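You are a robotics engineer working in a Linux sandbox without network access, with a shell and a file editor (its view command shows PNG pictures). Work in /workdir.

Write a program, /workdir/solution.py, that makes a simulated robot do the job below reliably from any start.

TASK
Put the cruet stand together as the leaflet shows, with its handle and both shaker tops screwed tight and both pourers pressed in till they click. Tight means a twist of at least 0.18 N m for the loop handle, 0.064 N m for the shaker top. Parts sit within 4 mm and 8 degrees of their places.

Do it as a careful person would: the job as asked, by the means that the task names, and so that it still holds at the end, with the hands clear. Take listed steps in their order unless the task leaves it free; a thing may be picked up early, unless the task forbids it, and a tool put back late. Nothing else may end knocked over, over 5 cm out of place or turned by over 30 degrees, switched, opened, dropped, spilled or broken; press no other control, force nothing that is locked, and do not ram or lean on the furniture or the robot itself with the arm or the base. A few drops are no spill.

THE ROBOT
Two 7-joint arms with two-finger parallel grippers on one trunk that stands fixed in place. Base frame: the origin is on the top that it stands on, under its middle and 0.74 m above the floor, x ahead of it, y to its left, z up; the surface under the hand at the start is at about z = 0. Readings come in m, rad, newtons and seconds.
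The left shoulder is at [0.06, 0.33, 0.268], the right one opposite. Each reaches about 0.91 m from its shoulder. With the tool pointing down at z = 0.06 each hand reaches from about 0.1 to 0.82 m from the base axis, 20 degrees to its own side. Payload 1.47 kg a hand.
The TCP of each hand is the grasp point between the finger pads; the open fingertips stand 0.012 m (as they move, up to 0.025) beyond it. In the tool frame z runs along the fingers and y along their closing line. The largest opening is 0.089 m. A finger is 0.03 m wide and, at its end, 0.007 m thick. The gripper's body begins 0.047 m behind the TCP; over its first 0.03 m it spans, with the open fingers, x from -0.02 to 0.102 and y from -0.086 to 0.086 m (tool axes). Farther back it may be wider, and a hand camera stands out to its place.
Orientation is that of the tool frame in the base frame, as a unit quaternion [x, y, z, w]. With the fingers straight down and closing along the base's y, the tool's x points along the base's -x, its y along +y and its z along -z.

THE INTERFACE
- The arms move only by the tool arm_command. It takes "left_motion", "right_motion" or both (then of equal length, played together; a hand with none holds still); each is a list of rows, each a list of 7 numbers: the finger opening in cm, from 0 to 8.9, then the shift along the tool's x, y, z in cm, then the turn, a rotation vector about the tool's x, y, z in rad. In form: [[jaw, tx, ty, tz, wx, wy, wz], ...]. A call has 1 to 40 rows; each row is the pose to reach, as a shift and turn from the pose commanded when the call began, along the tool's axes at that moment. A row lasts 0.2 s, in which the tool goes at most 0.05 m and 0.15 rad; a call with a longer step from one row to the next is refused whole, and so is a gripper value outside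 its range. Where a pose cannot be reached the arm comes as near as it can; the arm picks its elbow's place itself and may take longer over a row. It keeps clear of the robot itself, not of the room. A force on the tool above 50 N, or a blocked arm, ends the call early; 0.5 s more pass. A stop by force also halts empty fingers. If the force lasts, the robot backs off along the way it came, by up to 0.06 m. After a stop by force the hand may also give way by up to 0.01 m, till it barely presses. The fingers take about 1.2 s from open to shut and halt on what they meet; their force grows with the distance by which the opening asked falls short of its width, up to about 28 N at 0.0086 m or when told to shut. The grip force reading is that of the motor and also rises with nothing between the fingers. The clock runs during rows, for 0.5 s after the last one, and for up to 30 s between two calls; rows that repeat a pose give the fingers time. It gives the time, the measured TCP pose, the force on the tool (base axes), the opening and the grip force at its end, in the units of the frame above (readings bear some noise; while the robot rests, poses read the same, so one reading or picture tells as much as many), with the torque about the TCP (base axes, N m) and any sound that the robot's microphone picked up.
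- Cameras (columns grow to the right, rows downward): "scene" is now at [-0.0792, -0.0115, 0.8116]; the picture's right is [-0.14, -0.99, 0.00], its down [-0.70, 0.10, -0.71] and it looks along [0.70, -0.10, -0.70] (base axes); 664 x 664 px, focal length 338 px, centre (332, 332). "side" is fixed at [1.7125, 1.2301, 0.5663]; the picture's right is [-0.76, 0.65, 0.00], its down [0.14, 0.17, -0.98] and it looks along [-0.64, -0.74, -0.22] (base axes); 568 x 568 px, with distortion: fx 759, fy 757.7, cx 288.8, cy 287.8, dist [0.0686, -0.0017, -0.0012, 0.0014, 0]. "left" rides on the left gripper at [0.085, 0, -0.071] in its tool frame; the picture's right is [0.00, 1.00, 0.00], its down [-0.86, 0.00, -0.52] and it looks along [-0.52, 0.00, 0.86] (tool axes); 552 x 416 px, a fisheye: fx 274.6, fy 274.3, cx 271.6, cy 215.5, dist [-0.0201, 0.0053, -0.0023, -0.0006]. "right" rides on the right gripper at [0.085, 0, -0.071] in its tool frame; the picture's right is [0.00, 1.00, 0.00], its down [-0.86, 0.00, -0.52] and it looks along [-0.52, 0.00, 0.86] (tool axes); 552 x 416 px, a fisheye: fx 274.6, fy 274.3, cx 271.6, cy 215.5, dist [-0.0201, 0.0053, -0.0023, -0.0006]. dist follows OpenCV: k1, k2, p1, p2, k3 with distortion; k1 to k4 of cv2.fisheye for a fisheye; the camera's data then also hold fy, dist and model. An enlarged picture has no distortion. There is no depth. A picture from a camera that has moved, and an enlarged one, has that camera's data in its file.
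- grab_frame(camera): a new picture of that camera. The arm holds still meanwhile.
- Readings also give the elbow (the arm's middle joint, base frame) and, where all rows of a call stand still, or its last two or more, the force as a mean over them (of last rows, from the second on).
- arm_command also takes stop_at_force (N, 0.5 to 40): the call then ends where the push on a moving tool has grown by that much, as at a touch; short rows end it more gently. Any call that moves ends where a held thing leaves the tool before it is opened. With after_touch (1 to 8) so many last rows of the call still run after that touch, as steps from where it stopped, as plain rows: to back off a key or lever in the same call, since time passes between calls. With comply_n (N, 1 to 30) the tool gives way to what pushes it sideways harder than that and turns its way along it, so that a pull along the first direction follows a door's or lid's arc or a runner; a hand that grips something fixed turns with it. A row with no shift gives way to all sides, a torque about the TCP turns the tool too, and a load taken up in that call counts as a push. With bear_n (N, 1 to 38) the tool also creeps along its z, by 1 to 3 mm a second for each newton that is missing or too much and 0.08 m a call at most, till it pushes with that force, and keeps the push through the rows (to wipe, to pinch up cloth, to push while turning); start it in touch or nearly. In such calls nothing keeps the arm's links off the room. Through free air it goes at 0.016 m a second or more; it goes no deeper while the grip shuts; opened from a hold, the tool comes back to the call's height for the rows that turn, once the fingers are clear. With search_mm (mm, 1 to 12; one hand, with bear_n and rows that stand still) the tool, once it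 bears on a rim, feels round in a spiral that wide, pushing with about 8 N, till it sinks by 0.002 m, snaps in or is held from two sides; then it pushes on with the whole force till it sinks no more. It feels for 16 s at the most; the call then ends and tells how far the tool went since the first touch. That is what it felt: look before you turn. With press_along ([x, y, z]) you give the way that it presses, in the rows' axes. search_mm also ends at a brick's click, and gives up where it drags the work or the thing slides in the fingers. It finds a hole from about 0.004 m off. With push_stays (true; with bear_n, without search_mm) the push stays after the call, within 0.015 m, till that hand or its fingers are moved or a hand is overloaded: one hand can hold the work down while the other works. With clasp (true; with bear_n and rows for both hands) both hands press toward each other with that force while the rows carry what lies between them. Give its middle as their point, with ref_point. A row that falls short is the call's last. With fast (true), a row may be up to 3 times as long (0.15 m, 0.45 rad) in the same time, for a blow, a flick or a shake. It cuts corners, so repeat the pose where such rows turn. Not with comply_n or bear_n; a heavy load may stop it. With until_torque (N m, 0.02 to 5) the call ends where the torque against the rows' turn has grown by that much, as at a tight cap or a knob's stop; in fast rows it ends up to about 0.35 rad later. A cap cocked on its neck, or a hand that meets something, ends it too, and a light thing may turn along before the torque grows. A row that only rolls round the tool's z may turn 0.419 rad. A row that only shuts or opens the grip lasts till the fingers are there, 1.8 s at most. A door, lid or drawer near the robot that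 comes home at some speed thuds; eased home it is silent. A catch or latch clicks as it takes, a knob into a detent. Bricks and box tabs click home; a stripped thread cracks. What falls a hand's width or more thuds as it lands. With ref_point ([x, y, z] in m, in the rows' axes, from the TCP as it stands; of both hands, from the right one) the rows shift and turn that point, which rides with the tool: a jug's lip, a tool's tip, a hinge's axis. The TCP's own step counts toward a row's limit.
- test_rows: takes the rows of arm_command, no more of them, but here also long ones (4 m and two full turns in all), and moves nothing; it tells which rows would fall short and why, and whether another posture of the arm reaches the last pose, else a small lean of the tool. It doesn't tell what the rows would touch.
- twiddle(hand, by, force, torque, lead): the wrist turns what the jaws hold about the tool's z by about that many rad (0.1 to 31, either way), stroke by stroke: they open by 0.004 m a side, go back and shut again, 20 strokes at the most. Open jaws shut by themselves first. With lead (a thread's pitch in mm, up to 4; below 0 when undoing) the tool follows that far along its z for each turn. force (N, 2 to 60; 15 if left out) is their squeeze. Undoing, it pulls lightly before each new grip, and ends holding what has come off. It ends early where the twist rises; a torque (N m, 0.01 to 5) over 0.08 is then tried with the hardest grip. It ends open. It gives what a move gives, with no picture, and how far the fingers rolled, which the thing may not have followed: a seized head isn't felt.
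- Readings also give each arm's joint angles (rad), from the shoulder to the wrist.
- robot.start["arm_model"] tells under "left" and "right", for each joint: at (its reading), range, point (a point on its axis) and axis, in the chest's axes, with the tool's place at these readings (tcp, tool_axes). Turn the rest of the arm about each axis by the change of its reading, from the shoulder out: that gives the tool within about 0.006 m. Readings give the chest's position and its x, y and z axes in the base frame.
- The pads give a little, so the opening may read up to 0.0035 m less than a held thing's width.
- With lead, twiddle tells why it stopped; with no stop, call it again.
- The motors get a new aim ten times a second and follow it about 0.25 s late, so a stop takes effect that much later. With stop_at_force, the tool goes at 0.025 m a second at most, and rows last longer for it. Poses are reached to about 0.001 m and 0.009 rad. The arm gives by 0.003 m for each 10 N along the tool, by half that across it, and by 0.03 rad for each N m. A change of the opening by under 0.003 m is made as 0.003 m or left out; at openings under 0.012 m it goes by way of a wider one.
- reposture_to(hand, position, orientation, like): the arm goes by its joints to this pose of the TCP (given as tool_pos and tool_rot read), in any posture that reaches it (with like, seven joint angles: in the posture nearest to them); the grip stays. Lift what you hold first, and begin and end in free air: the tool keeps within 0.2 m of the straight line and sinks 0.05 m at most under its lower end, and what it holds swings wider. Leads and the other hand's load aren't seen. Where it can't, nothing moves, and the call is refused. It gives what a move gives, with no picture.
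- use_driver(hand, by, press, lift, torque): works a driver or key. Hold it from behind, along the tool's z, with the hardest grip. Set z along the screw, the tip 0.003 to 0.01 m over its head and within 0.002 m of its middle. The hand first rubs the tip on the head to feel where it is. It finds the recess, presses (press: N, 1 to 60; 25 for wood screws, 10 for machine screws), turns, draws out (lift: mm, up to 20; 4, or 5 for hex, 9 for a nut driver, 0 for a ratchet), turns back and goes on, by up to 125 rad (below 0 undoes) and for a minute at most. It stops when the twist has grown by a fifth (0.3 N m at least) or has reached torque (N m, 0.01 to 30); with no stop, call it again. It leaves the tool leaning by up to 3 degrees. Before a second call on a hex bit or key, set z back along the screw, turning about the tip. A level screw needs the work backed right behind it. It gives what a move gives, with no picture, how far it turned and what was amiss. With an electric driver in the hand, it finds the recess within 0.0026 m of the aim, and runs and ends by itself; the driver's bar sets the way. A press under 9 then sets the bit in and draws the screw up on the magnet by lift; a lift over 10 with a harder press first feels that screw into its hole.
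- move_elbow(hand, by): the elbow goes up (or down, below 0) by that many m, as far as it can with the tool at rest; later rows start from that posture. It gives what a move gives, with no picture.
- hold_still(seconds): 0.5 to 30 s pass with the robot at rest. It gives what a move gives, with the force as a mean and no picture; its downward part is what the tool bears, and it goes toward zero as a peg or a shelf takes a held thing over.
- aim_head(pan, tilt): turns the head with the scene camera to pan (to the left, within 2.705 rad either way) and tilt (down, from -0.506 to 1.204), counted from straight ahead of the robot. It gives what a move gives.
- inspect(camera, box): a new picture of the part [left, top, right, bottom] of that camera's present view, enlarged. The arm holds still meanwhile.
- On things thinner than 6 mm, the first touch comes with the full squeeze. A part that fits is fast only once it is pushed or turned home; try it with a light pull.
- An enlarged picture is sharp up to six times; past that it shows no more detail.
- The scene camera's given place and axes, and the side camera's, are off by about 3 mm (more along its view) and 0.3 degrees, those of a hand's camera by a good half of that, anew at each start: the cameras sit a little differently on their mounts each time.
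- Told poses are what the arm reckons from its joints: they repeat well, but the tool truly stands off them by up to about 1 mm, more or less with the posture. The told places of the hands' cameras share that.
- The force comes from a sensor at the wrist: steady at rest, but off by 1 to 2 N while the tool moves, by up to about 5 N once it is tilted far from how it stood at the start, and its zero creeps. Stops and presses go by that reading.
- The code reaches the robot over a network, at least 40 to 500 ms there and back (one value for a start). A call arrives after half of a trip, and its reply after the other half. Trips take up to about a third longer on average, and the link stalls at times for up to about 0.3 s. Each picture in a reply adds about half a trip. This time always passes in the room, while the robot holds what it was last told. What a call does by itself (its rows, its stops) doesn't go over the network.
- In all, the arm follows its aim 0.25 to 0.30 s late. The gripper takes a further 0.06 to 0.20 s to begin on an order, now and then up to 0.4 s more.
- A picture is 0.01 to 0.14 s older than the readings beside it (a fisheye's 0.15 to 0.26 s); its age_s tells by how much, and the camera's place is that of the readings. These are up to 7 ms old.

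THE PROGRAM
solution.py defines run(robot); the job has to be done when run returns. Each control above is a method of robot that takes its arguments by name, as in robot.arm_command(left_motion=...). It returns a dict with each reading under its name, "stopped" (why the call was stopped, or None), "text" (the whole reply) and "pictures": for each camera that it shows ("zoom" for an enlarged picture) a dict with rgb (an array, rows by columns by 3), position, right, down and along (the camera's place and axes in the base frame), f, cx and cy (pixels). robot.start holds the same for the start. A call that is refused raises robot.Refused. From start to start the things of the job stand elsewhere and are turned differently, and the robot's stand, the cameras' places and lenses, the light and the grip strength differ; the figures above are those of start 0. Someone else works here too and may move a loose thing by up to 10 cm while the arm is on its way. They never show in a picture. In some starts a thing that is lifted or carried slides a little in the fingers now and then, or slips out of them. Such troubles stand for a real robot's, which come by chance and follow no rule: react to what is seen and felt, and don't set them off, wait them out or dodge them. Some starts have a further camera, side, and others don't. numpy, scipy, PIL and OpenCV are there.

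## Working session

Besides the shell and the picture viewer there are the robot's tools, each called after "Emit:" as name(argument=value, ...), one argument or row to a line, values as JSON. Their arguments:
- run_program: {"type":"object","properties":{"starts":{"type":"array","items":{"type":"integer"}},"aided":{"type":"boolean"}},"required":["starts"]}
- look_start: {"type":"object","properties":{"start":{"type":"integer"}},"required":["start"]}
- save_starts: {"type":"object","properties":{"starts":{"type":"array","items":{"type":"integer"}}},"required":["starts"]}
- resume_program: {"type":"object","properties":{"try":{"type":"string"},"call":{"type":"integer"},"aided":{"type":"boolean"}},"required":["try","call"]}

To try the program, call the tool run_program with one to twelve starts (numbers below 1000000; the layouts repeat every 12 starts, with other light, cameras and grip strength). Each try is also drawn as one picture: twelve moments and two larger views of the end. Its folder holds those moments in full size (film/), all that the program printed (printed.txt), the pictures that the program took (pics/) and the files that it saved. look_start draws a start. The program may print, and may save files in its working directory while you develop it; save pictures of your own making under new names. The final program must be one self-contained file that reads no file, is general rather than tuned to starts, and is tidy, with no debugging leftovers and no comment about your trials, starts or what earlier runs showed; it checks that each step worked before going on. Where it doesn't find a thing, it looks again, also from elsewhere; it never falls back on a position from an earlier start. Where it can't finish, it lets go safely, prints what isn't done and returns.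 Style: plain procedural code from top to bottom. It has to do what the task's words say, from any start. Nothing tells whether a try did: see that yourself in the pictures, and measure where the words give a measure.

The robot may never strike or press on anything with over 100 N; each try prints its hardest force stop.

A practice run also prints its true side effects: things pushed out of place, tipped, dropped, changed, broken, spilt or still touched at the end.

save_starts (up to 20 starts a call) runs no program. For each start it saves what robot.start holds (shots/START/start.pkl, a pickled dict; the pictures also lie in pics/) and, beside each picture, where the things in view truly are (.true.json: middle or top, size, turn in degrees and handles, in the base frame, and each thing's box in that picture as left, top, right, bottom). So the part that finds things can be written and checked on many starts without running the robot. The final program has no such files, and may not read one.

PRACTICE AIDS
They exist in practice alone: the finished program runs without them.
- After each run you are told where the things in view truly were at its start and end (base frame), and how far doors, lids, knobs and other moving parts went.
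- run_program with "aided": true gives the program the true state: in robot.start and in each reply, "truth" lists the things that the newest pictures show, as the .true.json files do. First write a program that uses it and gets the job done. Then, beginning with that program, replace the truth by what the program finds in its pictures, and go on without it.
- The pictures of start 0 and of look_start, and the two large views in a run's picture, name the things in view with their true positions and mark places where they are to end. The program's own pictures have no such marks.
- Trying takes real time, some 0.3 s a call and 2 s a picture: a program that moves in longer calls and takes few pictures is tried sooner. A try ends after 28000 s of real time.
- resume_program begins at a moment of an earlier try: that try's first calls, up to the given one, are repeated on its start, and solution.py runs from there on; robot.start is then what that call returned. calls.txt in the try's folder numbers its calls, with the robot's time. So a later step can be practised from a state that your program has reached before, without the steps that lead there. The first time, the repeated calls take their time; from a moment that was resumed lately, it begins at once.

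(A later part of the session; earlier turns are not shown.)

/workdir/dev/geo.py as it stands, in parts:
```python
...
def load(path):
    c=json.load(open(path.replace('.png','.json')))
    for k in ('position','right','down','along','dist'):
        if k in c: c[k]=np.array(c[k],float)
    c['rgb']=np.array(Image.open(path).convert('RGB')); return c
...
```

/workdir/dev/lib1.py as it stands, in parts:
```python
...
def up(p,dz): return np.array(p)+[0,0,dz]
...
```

View /tmp/m.png

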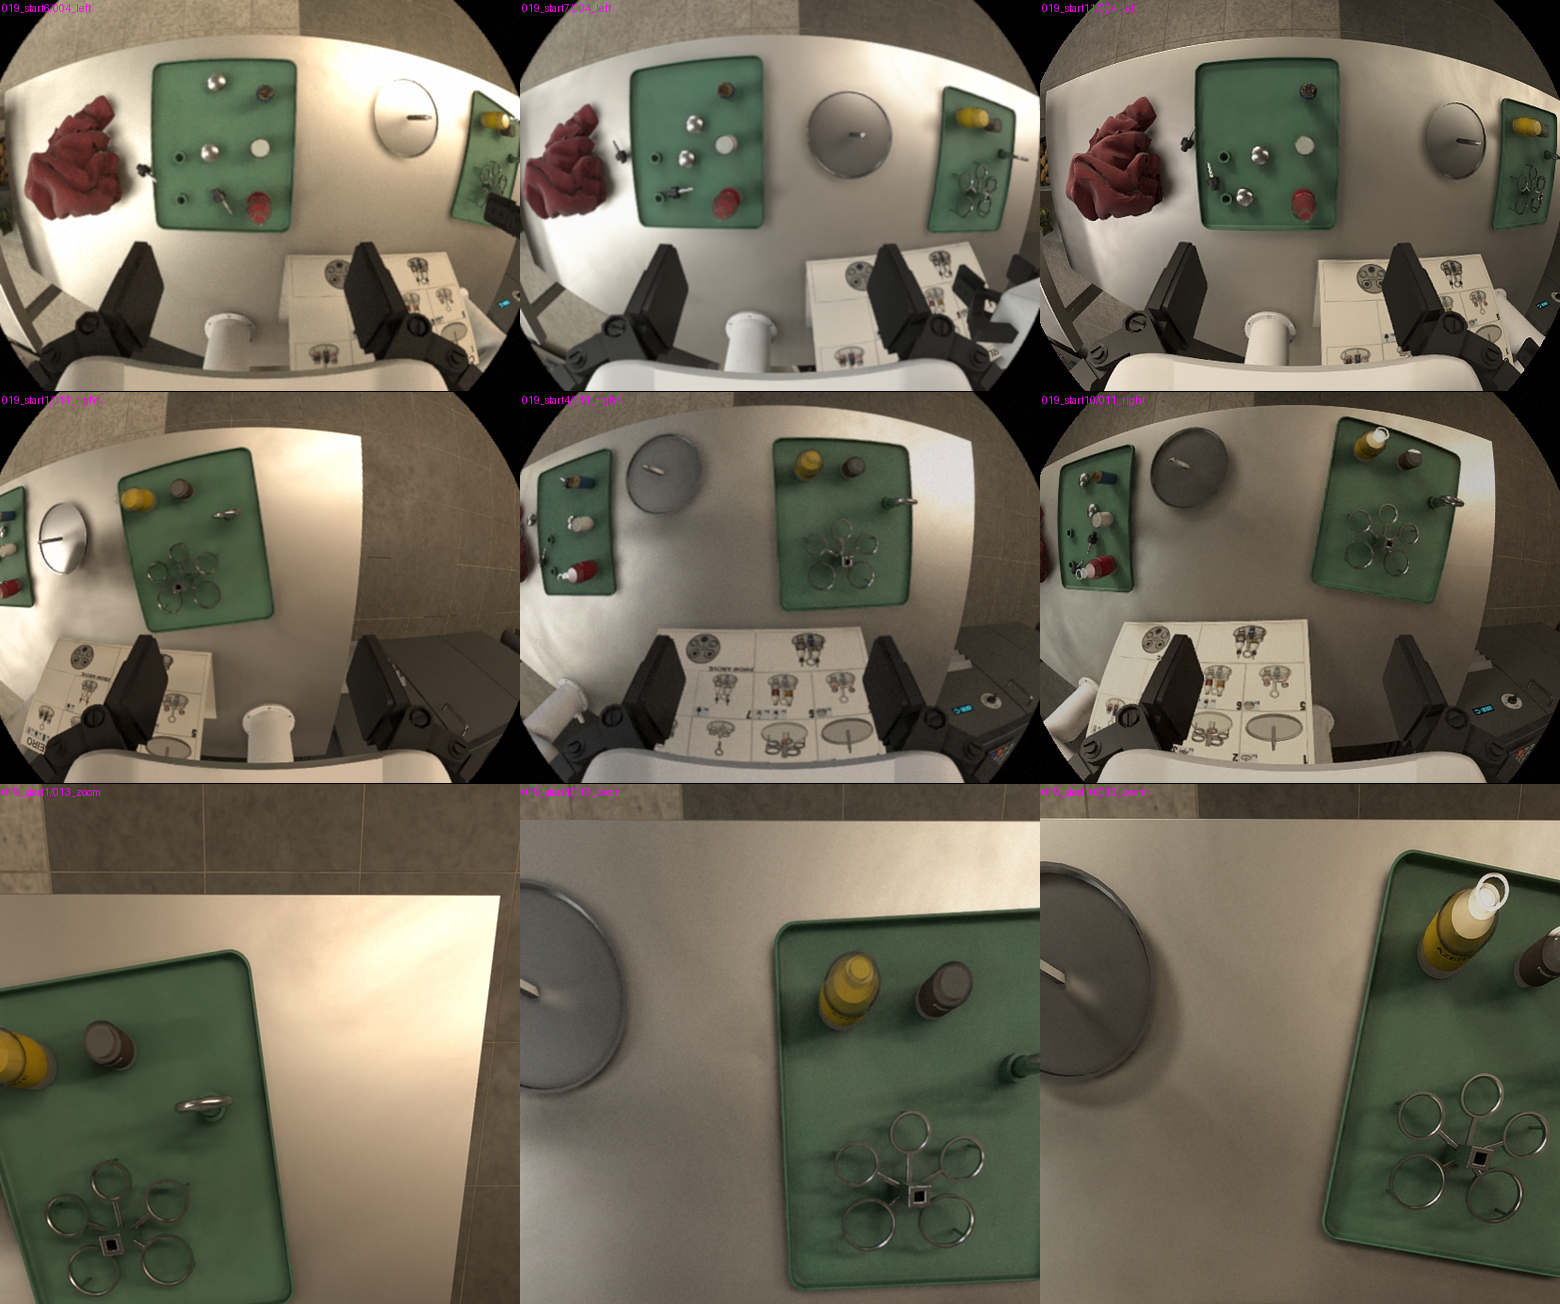

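```bash
mkdir -p /workdir/dev/p; cd /workdir; cat > dev/p/1_head.py <<'EOF'
"""Puts the cruet stand together in the leaflet's order.

Lengths are in mm and angles in degrees, in the robot's base frame. A hand's pose
is [x, y, z, yaw, pitch]: with pitch > 0 the wrist leans toward the azimuth yaw,
and the hand's camera is on the far side of the fingers. A thing's pose is
[x, y, z, yaw, tilt] of the middle of its foot; its axis leans by tilt toward yaw.
"""
import cv2
import numpy as np
from scipy.spatial.transform import Rotation

HANDS = ('left', 'right')
TRAY_FLOOR, DISH_FLOOR = 4.0, 6.0

# Outlines of the round things, as (radius, height) from the foot up.
PROFILE = {
    'dish': [(81.5, 0), (81.5, 12)],
    'cruet': [(21, 0), (21, 68), (10.5, 96), (10.5, 110)],
    'shaker': [(16, 0), (16, 50), (12, 50), (12, 61)],
    'holder': [(14, 0), (14, 52), (11, 52), (11, 68)],
    'top': [(16, 0), (16, 13.5), (10, 17), (3, 18)],
    'pourer': [(6.8, 0), (7, 12), (12, 12), (12, 24), (4, 27), (2.3, 54)],
    'socket': [(11.5, 0), (11.5, 12)],
    'handle': [(8, 0), (8, 48)],
}
SHAPE = {'oil': 'cruet', 'vinegar': 'cruet', 'salt': 'shaker', 'pepper': 'shaker'}
# The carrier's rings, as (x, y, outer radius) from its sleeve.
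RINGS = {'holder': (0, -52.2, 18.1), 'salt': (-46.6, -27.4, 20.1), 'pepper': (46.6, -27.4, 20.1),
         'oil': (-35.8, 28.1, 25.1), 'vinegar': (35.8, 28.1, 25.1)}

state = {}   # the robot, its last reply and what each hand was last told
things = {}  # name -> pose, as last seen
fixed = {}   # name -> points on the trays and on whatever else is in the way


def shape(name):
    """The kind of body that a name such as 'salt' or 'top 2' stands for."""
    word = name.split()[0]
    return SHAPE.get(word, word)


def turn(yaw, tilt):
    """Rotation matrices: tilt about y, then yaw about z."""
    angles = np.stack(np.broadcast_arrays(yaw, tilt), -1).astype(float)
    flat = Rotation.from_euler('ZY', angles.reshape(-1, 2), degrees=True).as_matrix()
    return flat.reshape(angles.shape[:-1] + (3, 3))


def tool_axes(pose):
    pose = np.asarray(pose, float)
    return turn(pose[..., 3], pose[..., 4] + 180)


def heading(yaw):
    a = np.radians(yaw)
    return np.stack([np.cos(a), np.sin(a), 0 * a], -1)


def wrap(angle, period=360):
    return (angle + period / 2) % period - period / 2


def raised(pose, by):
    return np.asarray(pose, float) + [0, 0, by, 0, 0]


def line(a, b, step):
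    """Points from a to b, both included, no farther apart than step."""
    a, b = np.asarray(a, float), np.asarray(b, float)
    return np.linspace(a, b, int(np.ceil(np.linalg.norm(b - a) / step)) + 1)


def circle(radius, z, x=0.0, y=0.0, step=4.0):
    count = max(6, int(2 * np.pi * radius / step))
    return heading(np.arange(count) * 360 / count) * radius + [x, y, z]


def skin(name):
    """Points on a thing's surface, in its own frame."""
    kind = shape(name)
    outline = PROFILE.get(kind, [])
    parts = [circle(r, z) for a, b in zip(outline, outline[1:]) for r, z in line(a, b, 6)]
    if kind == 'dish':
        parts += [circle(5, z) for z in range(10, 89, 6)]
    if kind == 'carrier':
        parts += [circle(12, z) for z in range(2, 69, 6)]
        parts += [circle(r, z, x, y) for x, y, r in RINGS.values() for z in (0, 32)]
    if kind == 'handle':
        parts += [circle(r, y)[:, [0, 2, 1]] + [0, 0, 71.5] for r, y in ((24.5, 0), (21, -4), (21, 4))]
    return np.vstack(parts)


def placed(points, pose):
    return points @ turn(pose[3], pose[4]).T + pose[:3]


def obstacles(*but):
    clouds = [placed(skin(n), p) for n, p in things.items() if n not in but]
    return np.vstack(clouds + list(fixed.values()))
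EOF
cat > dev/p/2_arm.py <<'EOF'


# ---------------------------------------------------------------- arms

def call(control, **args):
    reply = getattr(state['robot'], control)(**args)
    if 'left_tool_pos' in reply:
        state['reply'] = reply
    return reply


def reading(hand, what):
    return np.array(state['reply'][f'{hand}_{what}'], float)


def measured(hand):
    """The TCP's place and the tool's axes as they read now."""
    return reading(hand, 'tool_pos') * 1000, Rotation.from_quat(reading(hand, 'tool_rot')).as_matrix()


def shoulder(hand):
    return state['model'][hand]['points'][0]


def middle_yaw(hand, place):
    """The yaw at which the last joint is in the middle of its range."""
    d = np.asarray(place, float)[..., :2] - shoulder(hand)[:2]
    return np.degrees(np.arctan2(d[..., 1], d[..., 0])) + (180 if hand == 'left' else -180)


def within_wrist(hand, poses):
    """The same poses, with their yaw counted as the wrist can take it."""
    poses = np.array(poses, float)
    middle = middle_yaw(hand, poses)
    poses[..., 3] = middle + wrap(poses[..., 3] - middle)
    return poses


def actual(hand):
    """The hand's pose as it reads now."""
    place, axes = measured(hand)
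    yaw = np.degrees(np.arctan2(-axes[0, 1], axes[1, 1]))
    near = state['pose'][hand][3]
    pitch = np.degrees(np.arctan2(axes[2, 0], -axes[2, 2]))
    return np.array([*place, near + wrap(yaw - near), pitch])


def begin(robot):
    state.update(robot=robot, reply=robot.start, model={}, pose={}, aim={}, jaw={}, held={})
    chest = np.array(robot.start['chest position']) * 1000
    chest_axes = np.array(robot.start['chest axes']).T
    for hand in HANDS:
        arm = robot.start['arm_model'][hand]
        axes = np.array(arm['axis']) @ chest_axes.T
        state['model'][hand] = dict(
            at=np.array(arm['at']), limits=np.array(arm['range']).T,
            points=np.array(arm['point']) * 1000 @ chest_axes.T + chest,
            axes=axes / np.linalg.norm(axes, axis=1, keepdims=True),
            tcp=chest_axes @ arm['tcp'] * 1000 + chest,
            tool=Rotation.from_matrix(chest_axes @ np.array(arm['tool_axes']).T).as_matrix())
        roll = np.degrees(reading(hand, 'joint angles')[6]) * (1 if hand == 'left' else -1)
        state['pose'][hand] = np.array([0, 0, 0, middle_yaw(hand, measured(hand)[0]) + roll, 0])
        state['pose'][hand] = actual(hand)
        state['aim'][hand] = measured(hand)
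        state['jaw'][hand] = min(89.0, reading(hand, 'gripper_width') * 1000)
        state['held'][hand] = None


def forward(hand, joints):
    """For rows of joint angles: the TCP, the tool's axes, and each joint's point and axis."""
    arm = state['model'][hand]
    spin, shift = np.tile(np.eye(3), (len(joints), 1, 1)), np.zeros((len(joints), 3))
    points, axes = [], []
    for j in range(7):
        points.append(spin @ arm['points'][j] + shift)
        axes.append(spin @ arm['axes'][j])
        step = Rotation.from_rotvec(axes[j] * (joints[:, j:j + 1] - arm['at'][j])).as_matrix()
        shift = np.einsum('nij,nj->ni', step, shift - points[j]) + points[j]
        spin = step @ spin
    return spin @ arm['tcp'] + shift, spin @ arm['tool'], np.stack(points, 1), np.stack(axes, 1)


def follow(hand, joints, poses, rounds):
    """The joint angles that take the arm on to these poses by the least motion, and how far it falls short."""
    low, high = state['model'][hand]['limits']
    wanted = tool_axes(poses)
    for left in range(rounds, -1, -1):
        tcp, tool, points, axes = forward(hand, joints)
        miss = np.hstack([poses[:, :3] - tcp, 300 * Rotation.from_matrix(wanted @ tool.transpose(0, 2, 1)).as_rotvec()])
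        if left:
            gain = np.concatenate([np.cross(axes, tcp[:, None] - points), 300 * axes], 2)
            step = (gain @ np.linalg.solve(gain.transpose(0, 2, 1) @ gain + 100 * np.eye(6), miss[..., None]))[..., 0]
            step /= np.maximum(1, np.abs(step).max(1, keepdims=True) / 0.4)
            joints = np.clip(joints + step, low + 0.1, high - 0.1)
    return joints, np.linalg.norm(miss, axis=1)


def postures(hand, poses):
    """Elbow-up joint angles for these poses, and whether each pose is reached with room to spare."""
    poses = np.atleast_2d(poses)
    side = 1 if hand == 'left' else -1
    middle = middle_yaw(hand, poses)
    joints = np.tile([0, 0.1, 0, 1.8, 0, 1.2, 0], (len(poses), 1))
    joints[:, 0] = -side * np.radians(wrap(middle - 180))
    joints[:, 6] = side * np.radians(np.clip(poses[:, 3] - middle, -150, 150))
    for share in (0, 0.35, 0.7):
        joints, _ = follow(hand, joints, poses * [1, 1, 1, 1, share], 3)
    joints, short = follow(hand, joints, poses, 6)
    return joints, (short < 0.5) & (joints[:, 3] > 0.45) & (np.abs(joints[:, 6]) < 2.85) & (joints[:, 5] > 0.2)


def hand_boxes(opening):
    """Boxes round the gripper, as rows of x, |y| and height over the TCP, each from and to."""
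    o = opening / 2
    t = 55 - np.sqrt(55 ** 2 - (o - 8.5) ** 2)
    return np.array([
        (-15, 15, o, o + 8, t - 24.5, t - 16), (-16, 16, o, o + 15, t - 16, t + 14),
        (-13, 13, 0, o + 27, t + 14, t + 25), (-13, 13, 0, 0.8 * o + 43, t + 25, 40),
        (-13, 13, 0, 0.67 * o + 57, 40, 78), (-28, 30, 0, 52, 47, 80), (-38, 38, 0, 52, 80, 150),
        (-56, -33, 0, 17, 81, 118), (72, 107, 0, 25, 64, 100), (37, 92, 0, 20, 88, 130),
        (-45, 45, 0, 45, 150, 290)])


def room(poses, opening, points, links=None):
    """The gap between the gripper at each pose and the nearest of the points; with links, the forearm's too."""
    poses = np.atleast_2d(poses)
    boxes = hand_boxes(opening)
    gaps = []
    for i, (pose, axes) in enumerate(zip(poses, tool_axes(poses))):
        local = (points - pose[:3]) @ axes * [1, 1, -1]
        local[:, 1] = np.abs(local[:, 1])
        local = local[(np.abs(local - [25, 0, 130]) < [125, 130, 200]).all(1)][:, None]
        outside = np.maximum(np.maximum(boxes[:, 0::2] - local, local - boxes[:, 1::2]), 0)
        gap = np.sqrt((outside ** 2).sum(-1).min(initial=40 ** 2))
        low = pose[2] + np.minimum(boxes[5:, 0] * axes[2, 0], boxes[5:, 1] * axes[2, 0]) - boxes[5:, 4] * axes[2, 2]
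        gap = min(gap, low.min() - TRAY_FLOOR)
        if links is not None:
            forearm = np.linspace(links[i, 5], links[i, 3], 6)[:4]
            gap = min(gap, np.sqrt(((points[:, None] - forearm) ** 2).sum(-1).min()) - 60)
        gaps.append(gap)
    return np.array(gaps)


def merit(hand, poses, opening, points, lift=60):
    """The least gap on the way straight down to each pose; -100 where the arm does not reach."""
    poses = np.atleast_2d(poses)
    joints, good = postures(hand, poses)
    good &= postures(hand, raised(poses, lift))[1]
    gaps = np.full(len(poses), -100.0)
    if good.any():
        gaps[good] = room(poses[good], opening, points, forward(hand, joints[good])[2])
        for share in (0.2, 0.5, 1):
            gaps[good] = np.minimum(gaps[good], room(raised(poses[good], share * lift), opening, points))
    return gaps
EOF
cat > dev/off.py <<'EOF'
import pickle,types,numpy as np,json
np.set_printoptions(precision=1,suppress=True,linewidth=220)
G={}
for f in ('1_head','2_arm'): exec(open(f'/workdir/dev/p/{f}.py').read(),G)
globals().update(G)
def setup(s):
    st=pickle.load(open(f'/workdir/shots/{s}/start.pkl','rb')); begin(types.SimpleNamespace(start=st)); return st
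def wedge(x0): return np.array([[x0-u*0.53,y,u] for u in range(0,266,12) for y in range(-480,330,12)])
EOF
cat > /tmp/t.py <<'EOF'
import sys,time; sys.path.insert(0,'/workdir/dev')
from off import *
for s in (1,3):
    setup(s); print(state['pose'])
for h in HANDS:
    q,ok=postures(h,within_wrist(h,[[500,0,250,90,0],[500,0,250,200,-60],[500,50,250,270,-60]])); print(h,np.round(q*57.3),ok)
fixed['leaf']=wedge(335)
def stand(c,phi):
    cy=phi+90; things.clear()
    things['dish']=np.array([*c,0,0,0.]); things['carrier']=np.array([*c,6,cy,0.]); things['handle']=np.array([*c,74,cy,0.])
    for n,(x,y,r) in RINGS.items(): things[n]=np.array([*placed(np.array([x,y,0]),things['carrier']),0,0])
ys=np.arange(0,360,10)
def show(tag,h,pos,z,pitch,op,but):
    P=within_wrist(h,[[pos[0],pos[1],z,y,pitch] for y in ys]); g=merit(h,P,op,obstacles(*but))
    print(f'{tag:14s}{h[0]}{pitch:4d}',''.join(' .' if v<-50 else ' x' if v<=0.5 else f'{min(int(v),9):2d}' if v<10 else ' #' for v in g))
t=time.time()
for c in ((500,-50),(500,80)):
  for phi in (90,):
    stand(c,phi); print(c,phi,'         '+''.join(f'{y:<6d}' for y in ys[::3]))
    for n in ('salt','pepper'):
        for h in HANDS:
            for p in (30,-30,20): show(n+' top',h,things[n],88,p,40,(n,'oil','vinegar'))
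    for n in ('oil','vinegar'):
        for h in HANDS:
            for p in (0,): show(n,h,things[n],127,p,32,(n,))
        for p in (-45,-60,60,90): show(n+' pourer','left',things[n],140,p,34,(n,))
print(time.time()-t)
EOF
python3 /tmp/t.py
```

```text
{'left': array([317.4, 336.3, 375. ,   0. ,  -0.1]), 'right': array([389.9,  35.5, 313.3,   0. ,   0. ])}
{'left': array([362.5, 148.4, 334.7,  -0.1,   0. ]), 'right': array([ 422.1, -189.1,  315.3,    0. ,    0. ])}
left [[ 37.  15.  -0.  95.   0.  70. -53.]
 [ 17.  66.   8.  26.  40. 130.  58.]
 [ 19.   3.  -6. 125.  72.  63.  60.]] [ True  True  True]
right [[ 37.  15.   0.  95.   0.  71. 127.]
 [ 29.  56.   6.  39.   8. 135.  18.]
 [ 62.  60. -16.  37. -25. 126. -50.]] [ True False False]
(500, -50) 90          0     30    60    90    120   150   180   210   240   270   300   330   
salt top      l  30  x 3 4 6 6 6 6 6 3 x x x . . . . . . x x x x x x x x x x x . . . . . . .
salt top      l -30  x x x x x x x x x x x . . . . . . . x 3 4 6 6 6 6 6 3 x x x . . . . . .
salt top      l  20  2 3 3 4 4 3 2 6 4 2 x x x x x x x x x x x x x x x x x x x x x . . . . x
salt top      r  30  x 3 . . . . 6 6 3 x x x x x x x x x x . . . . . . x x x x x x x x x x x
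salt top      r -30  x . . . . . . x x x x x x x x x x x x 3 4 6 6 6 6 6 3 x x x x x x x x x
salt top      r  20  2 3 . . . . 2 6 4 2 x x x x x x x x x x x x x x x x x x x x x x x x x x
pepper top    l  30  x x x x x x x x x x 3 . . . . . . 3 x x x x x x x x x x x x . . . . . x
pepper top    l -30  x x x x x x x x x x x x x x x x x x x x x x x x x x x x 3 . . . . . . 3
pepper top    l  20  x x x x x x x x x 2 4 6 2 3 4 4 3 3 2 x x x x x x x x x x x . . . . x x
pepper top    r  30  x x . . . . . x x x 3 6 6 6 6 6 4 3 x . . . . . . x x x x x x x x x x x
pepper top    r -30  x . . . . . . x x x x x x x x x x x x x x x x x x x x x 3 6 6 6 6 6 4 3
pepper top    r  20  x x . . . . . x x 2 4 6 2 3 4 4 3 3 2 x x x . x x x x x x x x x x x x x
oil           l   0  x x x x x x x x 1 4 6 9 # # # 7 4 x x x x x x x x x 1 4 5 8 9 . . . 4 x
oil           r   0  x x . . . x x x 1 4 6 9 # # # 7 4 x x x x x x x x x 1 4 5 8 9 9 9 7 4 x
oil pourer    l -45  x x x x x x x . . . . . . . . . . . . . . x x x x x x x x . . . . . . .
oil pourer    l -60  x x x x x x x . . . . . . . . . . . . . . . x x x x x x x . . . . . . .
oil pourer    l  60  . . . . x x x x x x x . . . . . . . x x x x x x x . . . . . . . . . . .
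oil pourer    l  90  . . . . . x x x x x . . . . . . . . . x x x x x . . . . . . . . . . . .
vinegar       l   0  x x 4 7 # # # 9 6 4 1 x x x x x x x x x 4 7 9 9 9 8 5 4 1 x . . . . x x
vinegar       r   0  x x . . . # # 9 6 4 1 x x x x x x x x x 4 7 9 9 9 8 5 4 1 x x x x x x x
vinegar pourerl -45  x x x x 2 7 8 4 0 . . . . . . . . . . x x x x x x x x x x . . . . . . x
vinegar pourerl -60  x x x x 2 7 # 6 . . . . . . . . . . . . x x x x x x x x x x . . . . x x
vinegar pourerl  60  . . x x x x x x x x x x . . . . x x x x x x 2 7 # 6 . . . . . . . . . .
vinegar pourerl  90  . . . x x x x x x x . . . . . . . . . . . . . . . . . . . . . . . . . .
(500, 80) 90          0     30    60    90    120   150   180   210   240   270   300   330   
salt top      l  30  x 3 4 6 6 6 6 6 3 x x x x . . . . . . x x x x x x x x x x x x x . . . .
salt top      l -30  . x x x x x x x x x x x x x x x x x x 3 4 6 6 6 6 6 3 x x x x . . . . .
salt top      l  20  2 3 3 4 4 3 2 6 4 2 x x x x x x x x x x x x x x x x x x x x x x . . . .
salt top      r  30  . . . . . . . . . . . x x x x x x x x x x . . . . x x x x x x x x x . .
salt top      r -30  x x x . . . . x x x x x x x x x . . . . . . . . . . . . . x x x x x x x
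salt top      r  20  . . . . . . . . . . x x x x x x x x x x x x x x x x x x x x x x x x x x
pepper top    l  30  x x x x x x x x x x 3 6 6 . . . . . x x x x x x x x x x x x x . . . . .
pepper top    l -30  x x x x x x x x x x x x x x x x x x x x x x x x x x x x 3 6 6 . . . . .
pepper top    l  20  x x x x x x x x x 2 4 6 2 3 . . . 3 2 x x x x x x x x x x x x . . . . .
pepper top    r  30  x x x . . . . . x x 3 6 6 6 6 6 4 3 x x . . . . . . x x x x x x x x x x
pepper top    r -30  x x . . . . . . x x x x x x x x x x x x x . . . . . x x 3 6 6 6 6 6 4 3
pepper top    r  20  x x x . . . . x x 2 4 6 2 3 4 4 3 3 2 x x x x x x x x x x x x x x x x x
oil           l   0  x x x x x x x x 1 4 6 9 # # # 7 4 x x x x x x x x x 1 4 5 8 9 9 . . . x
oil           r   0  x x x . . . x x 1 4 6 9 # # # 7 4 x x x x x x x x x 1 4 5 8 9 9 9 7 4 x
oil pourer    l -45  x x x x x x x x x x 0 . . . . . . . . . x x x x x x x x x x x . . . . .
oil pourer    l -60  x x x x x x x x x x . . . . . . . . . . . x x x x x x x x x x x . . . x
oil pourer    l  60  . . . x x x x x x x x x x x . . . x x x x x x x x x x x . . . . . . . .
oil pourer    l  90  . . . . x x x x x x x . . . . . . . . . x x x x x x x . . . . . . . . .
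vinegar       l   0  x x 4 7 # # # 9 6 4 1 x x x x x x x x x 4 7 9 9 9 8 5 4 1 x x . . . . x
vinegar       r   0  x x 4 . . . # 9 6 4 1 x x x x x x x x x 4 7 9 9 9 8 5 4 1 x x x x x x x
vinegar pourerl -45  x x x x 2 7 8 4 0 x x x x x x x x x x x x x x x x x x x x x x . . . . x
vinegar pourerl -60  x x x x 2 7 # 6 3 x x x . . . . . . x x x x x x x x x x x x x x . . x x
vinegar pourerl  60  x x x x x x x x x x x x x x . . x x x x x x 2 7 # 6 3 x x x . . . . . .
vinegar pourerl  90  . . x x x x x x x x x . . . . . . . . . . x x x x 7 3 x . . . . . . . .
3.6790566444396973
```

```bash
cd /workdir; tail -22 runs/011_start3/solution.py | cut -c1-200; cut -c1-230 runs/011_start3/printed.txt | grep -v TRUTH | tail -14
```

```text
    u,v=proj(cam,P); half=min(H/2-1,cam['f']*size/np.linalg.norm(np.array(P)-cam['position']))
    u=np.clip(u,half,W-half); v=np.clip(v,half,H-half)
    return call('inspect',camera=h,box=[int(u-half),int(v-half),int(u+half),int(v+half)])

def spin(h,ang,per=0.2,jaw=None,tag='spin',**k):
    n=int(np.ceil(abs(ang)/per)); jaw=S['jaw'][h] if jaw is None else jaw; S['jaw'][h]=jaw
    r=call('arm_command',**{h+'_motion':[[float(jaw),0,0,0,0,0,float(ang*i/n)] for i in range(1,n+1)]},**k)
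    S['aim'][h]=pose(h); brief(h,r,tag); return r
def run(robot):
    begin(robot); h='right'; d=np.array([0.497,-0.0895])
    for k in range(10):
        move(h,[*d,0.156],ori(np.radians(-174)),6.5,tag='open') if k==0 else None
        grip(h,6.5); spin(h,-np.pi,0.4)
        grip(h,0)
        r=spin(h,np.pi,0.15,until_torque=0.1)
        truth('handle')
        if r['stopped']: break
    truth('dish')
    for k in range(12):
        r=spin(h,0.04,0.02,bear_n=20)
        if r[h+'_ft_torque'][2]>0.45: break
    truth('handle'); truth('dish')
169.8 grip r p[497.5, -89.3, 155.6] a[6.3, 0.2, 0.1] F[0.0, -0.8, 0.0] T[0.12, 0.02, 0.03] w0.008 g28.0 
174.7 spin r p[497.6, -89.3, 155.2] a[-173.7, 0.0, -0.0] F[0.8, -0.5, 0.1] T[0.05, 0.04, 0.02] w0.008 g27.6 
176.7 grip r p[497.3, -89.4, 155.8] a[-173.8, -0.1, -0.1] F[0.1, -0.4, 0.0] T[0.06, 0.02, 0.0] w0.0644 g0.1 
179.0 spin r p[497.3, -89.9, 156.8] a[6.2, 0.0, 0.2] F[0.2, -0.4, 0.2] T[0.06, 0.04, 0.01] w0.0648 g0.1 
181.0 grip r p[497.6, -89.5, 156.4] a[6.1, 0.0, 0.1] F[0.0, -0.7, 0.2] T[0.19, 0.02, 0.01] w0.0077 g28.0 
182.5 spin r p[497.6, -89.5, 156.4] a[-17.8, -0.0, 0.1] F[-0.1, -0.5, 0.1] T[0.1, 0.03, -0.12] w0.0077 g28.0 stopped in row 5 (right hand): the torque grew by the amount asked; the commanded pose is now the measured one
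184.0 spin r p[497.7, -89.4, 156.3] a[-19.3, 0.0, -0.0] F[-9.4, -6.5, 20.0] T[-0.07, 0.25, 0.1] w0.0077 g27.6 
185.1 spin r p[497.5, -89.2, 156.2] a[-21.7, 0.0, -0.0] F[-10.0, -6.4, 20.3] T[-0.07, 0.2, 0.26] w0.0077 g28.4 
186.2 spin r p[497.5, -89.1, 156.2] a[-23.9, 0.0, -0.0] F[-8.9, -6.2, 19.8] T[0.0, 0.35, 0.3] w0.008 g28.4 
187.2 spin r p[497.6, -88.9, 156.2] a[-26.1, 0.0, -0.0] F[-9.6, -5.8, 19.9] T[-0.07, 0.33, 0.25] w0.008 g27.6 
188.3 spin r p[497.7, -88.9, 156.2] a[-28.0, 0.0, -0.1] F[-8.6, -3.9, 19.1] T[-0.15, 0.33, 0.39] w0.008 g28.0 
189.3 spin r p[497.8, -88.8, 156.2] a[-30.4, 0.0, -0.1] F[-9.2, -4.6, 21.2] T[-0.11, 0.38, 0.31] w0.008 g27.9 
190.4 spin r p[497.9, -88.8, 156.2] a[-32.5, 0.0, -0.1] F[-6.2, -3.6, 18.4] T[-0.14, 0.4, 0.39] w0.008 g28.1 
191.5 spin r p[497.9, -88.7, 156.2] a[-34.9, 0.0, -0.1] F[-6.7, -4.4, 20.5] T[-0.14, 0.43, 0.46] w0.008 g28.1 
```

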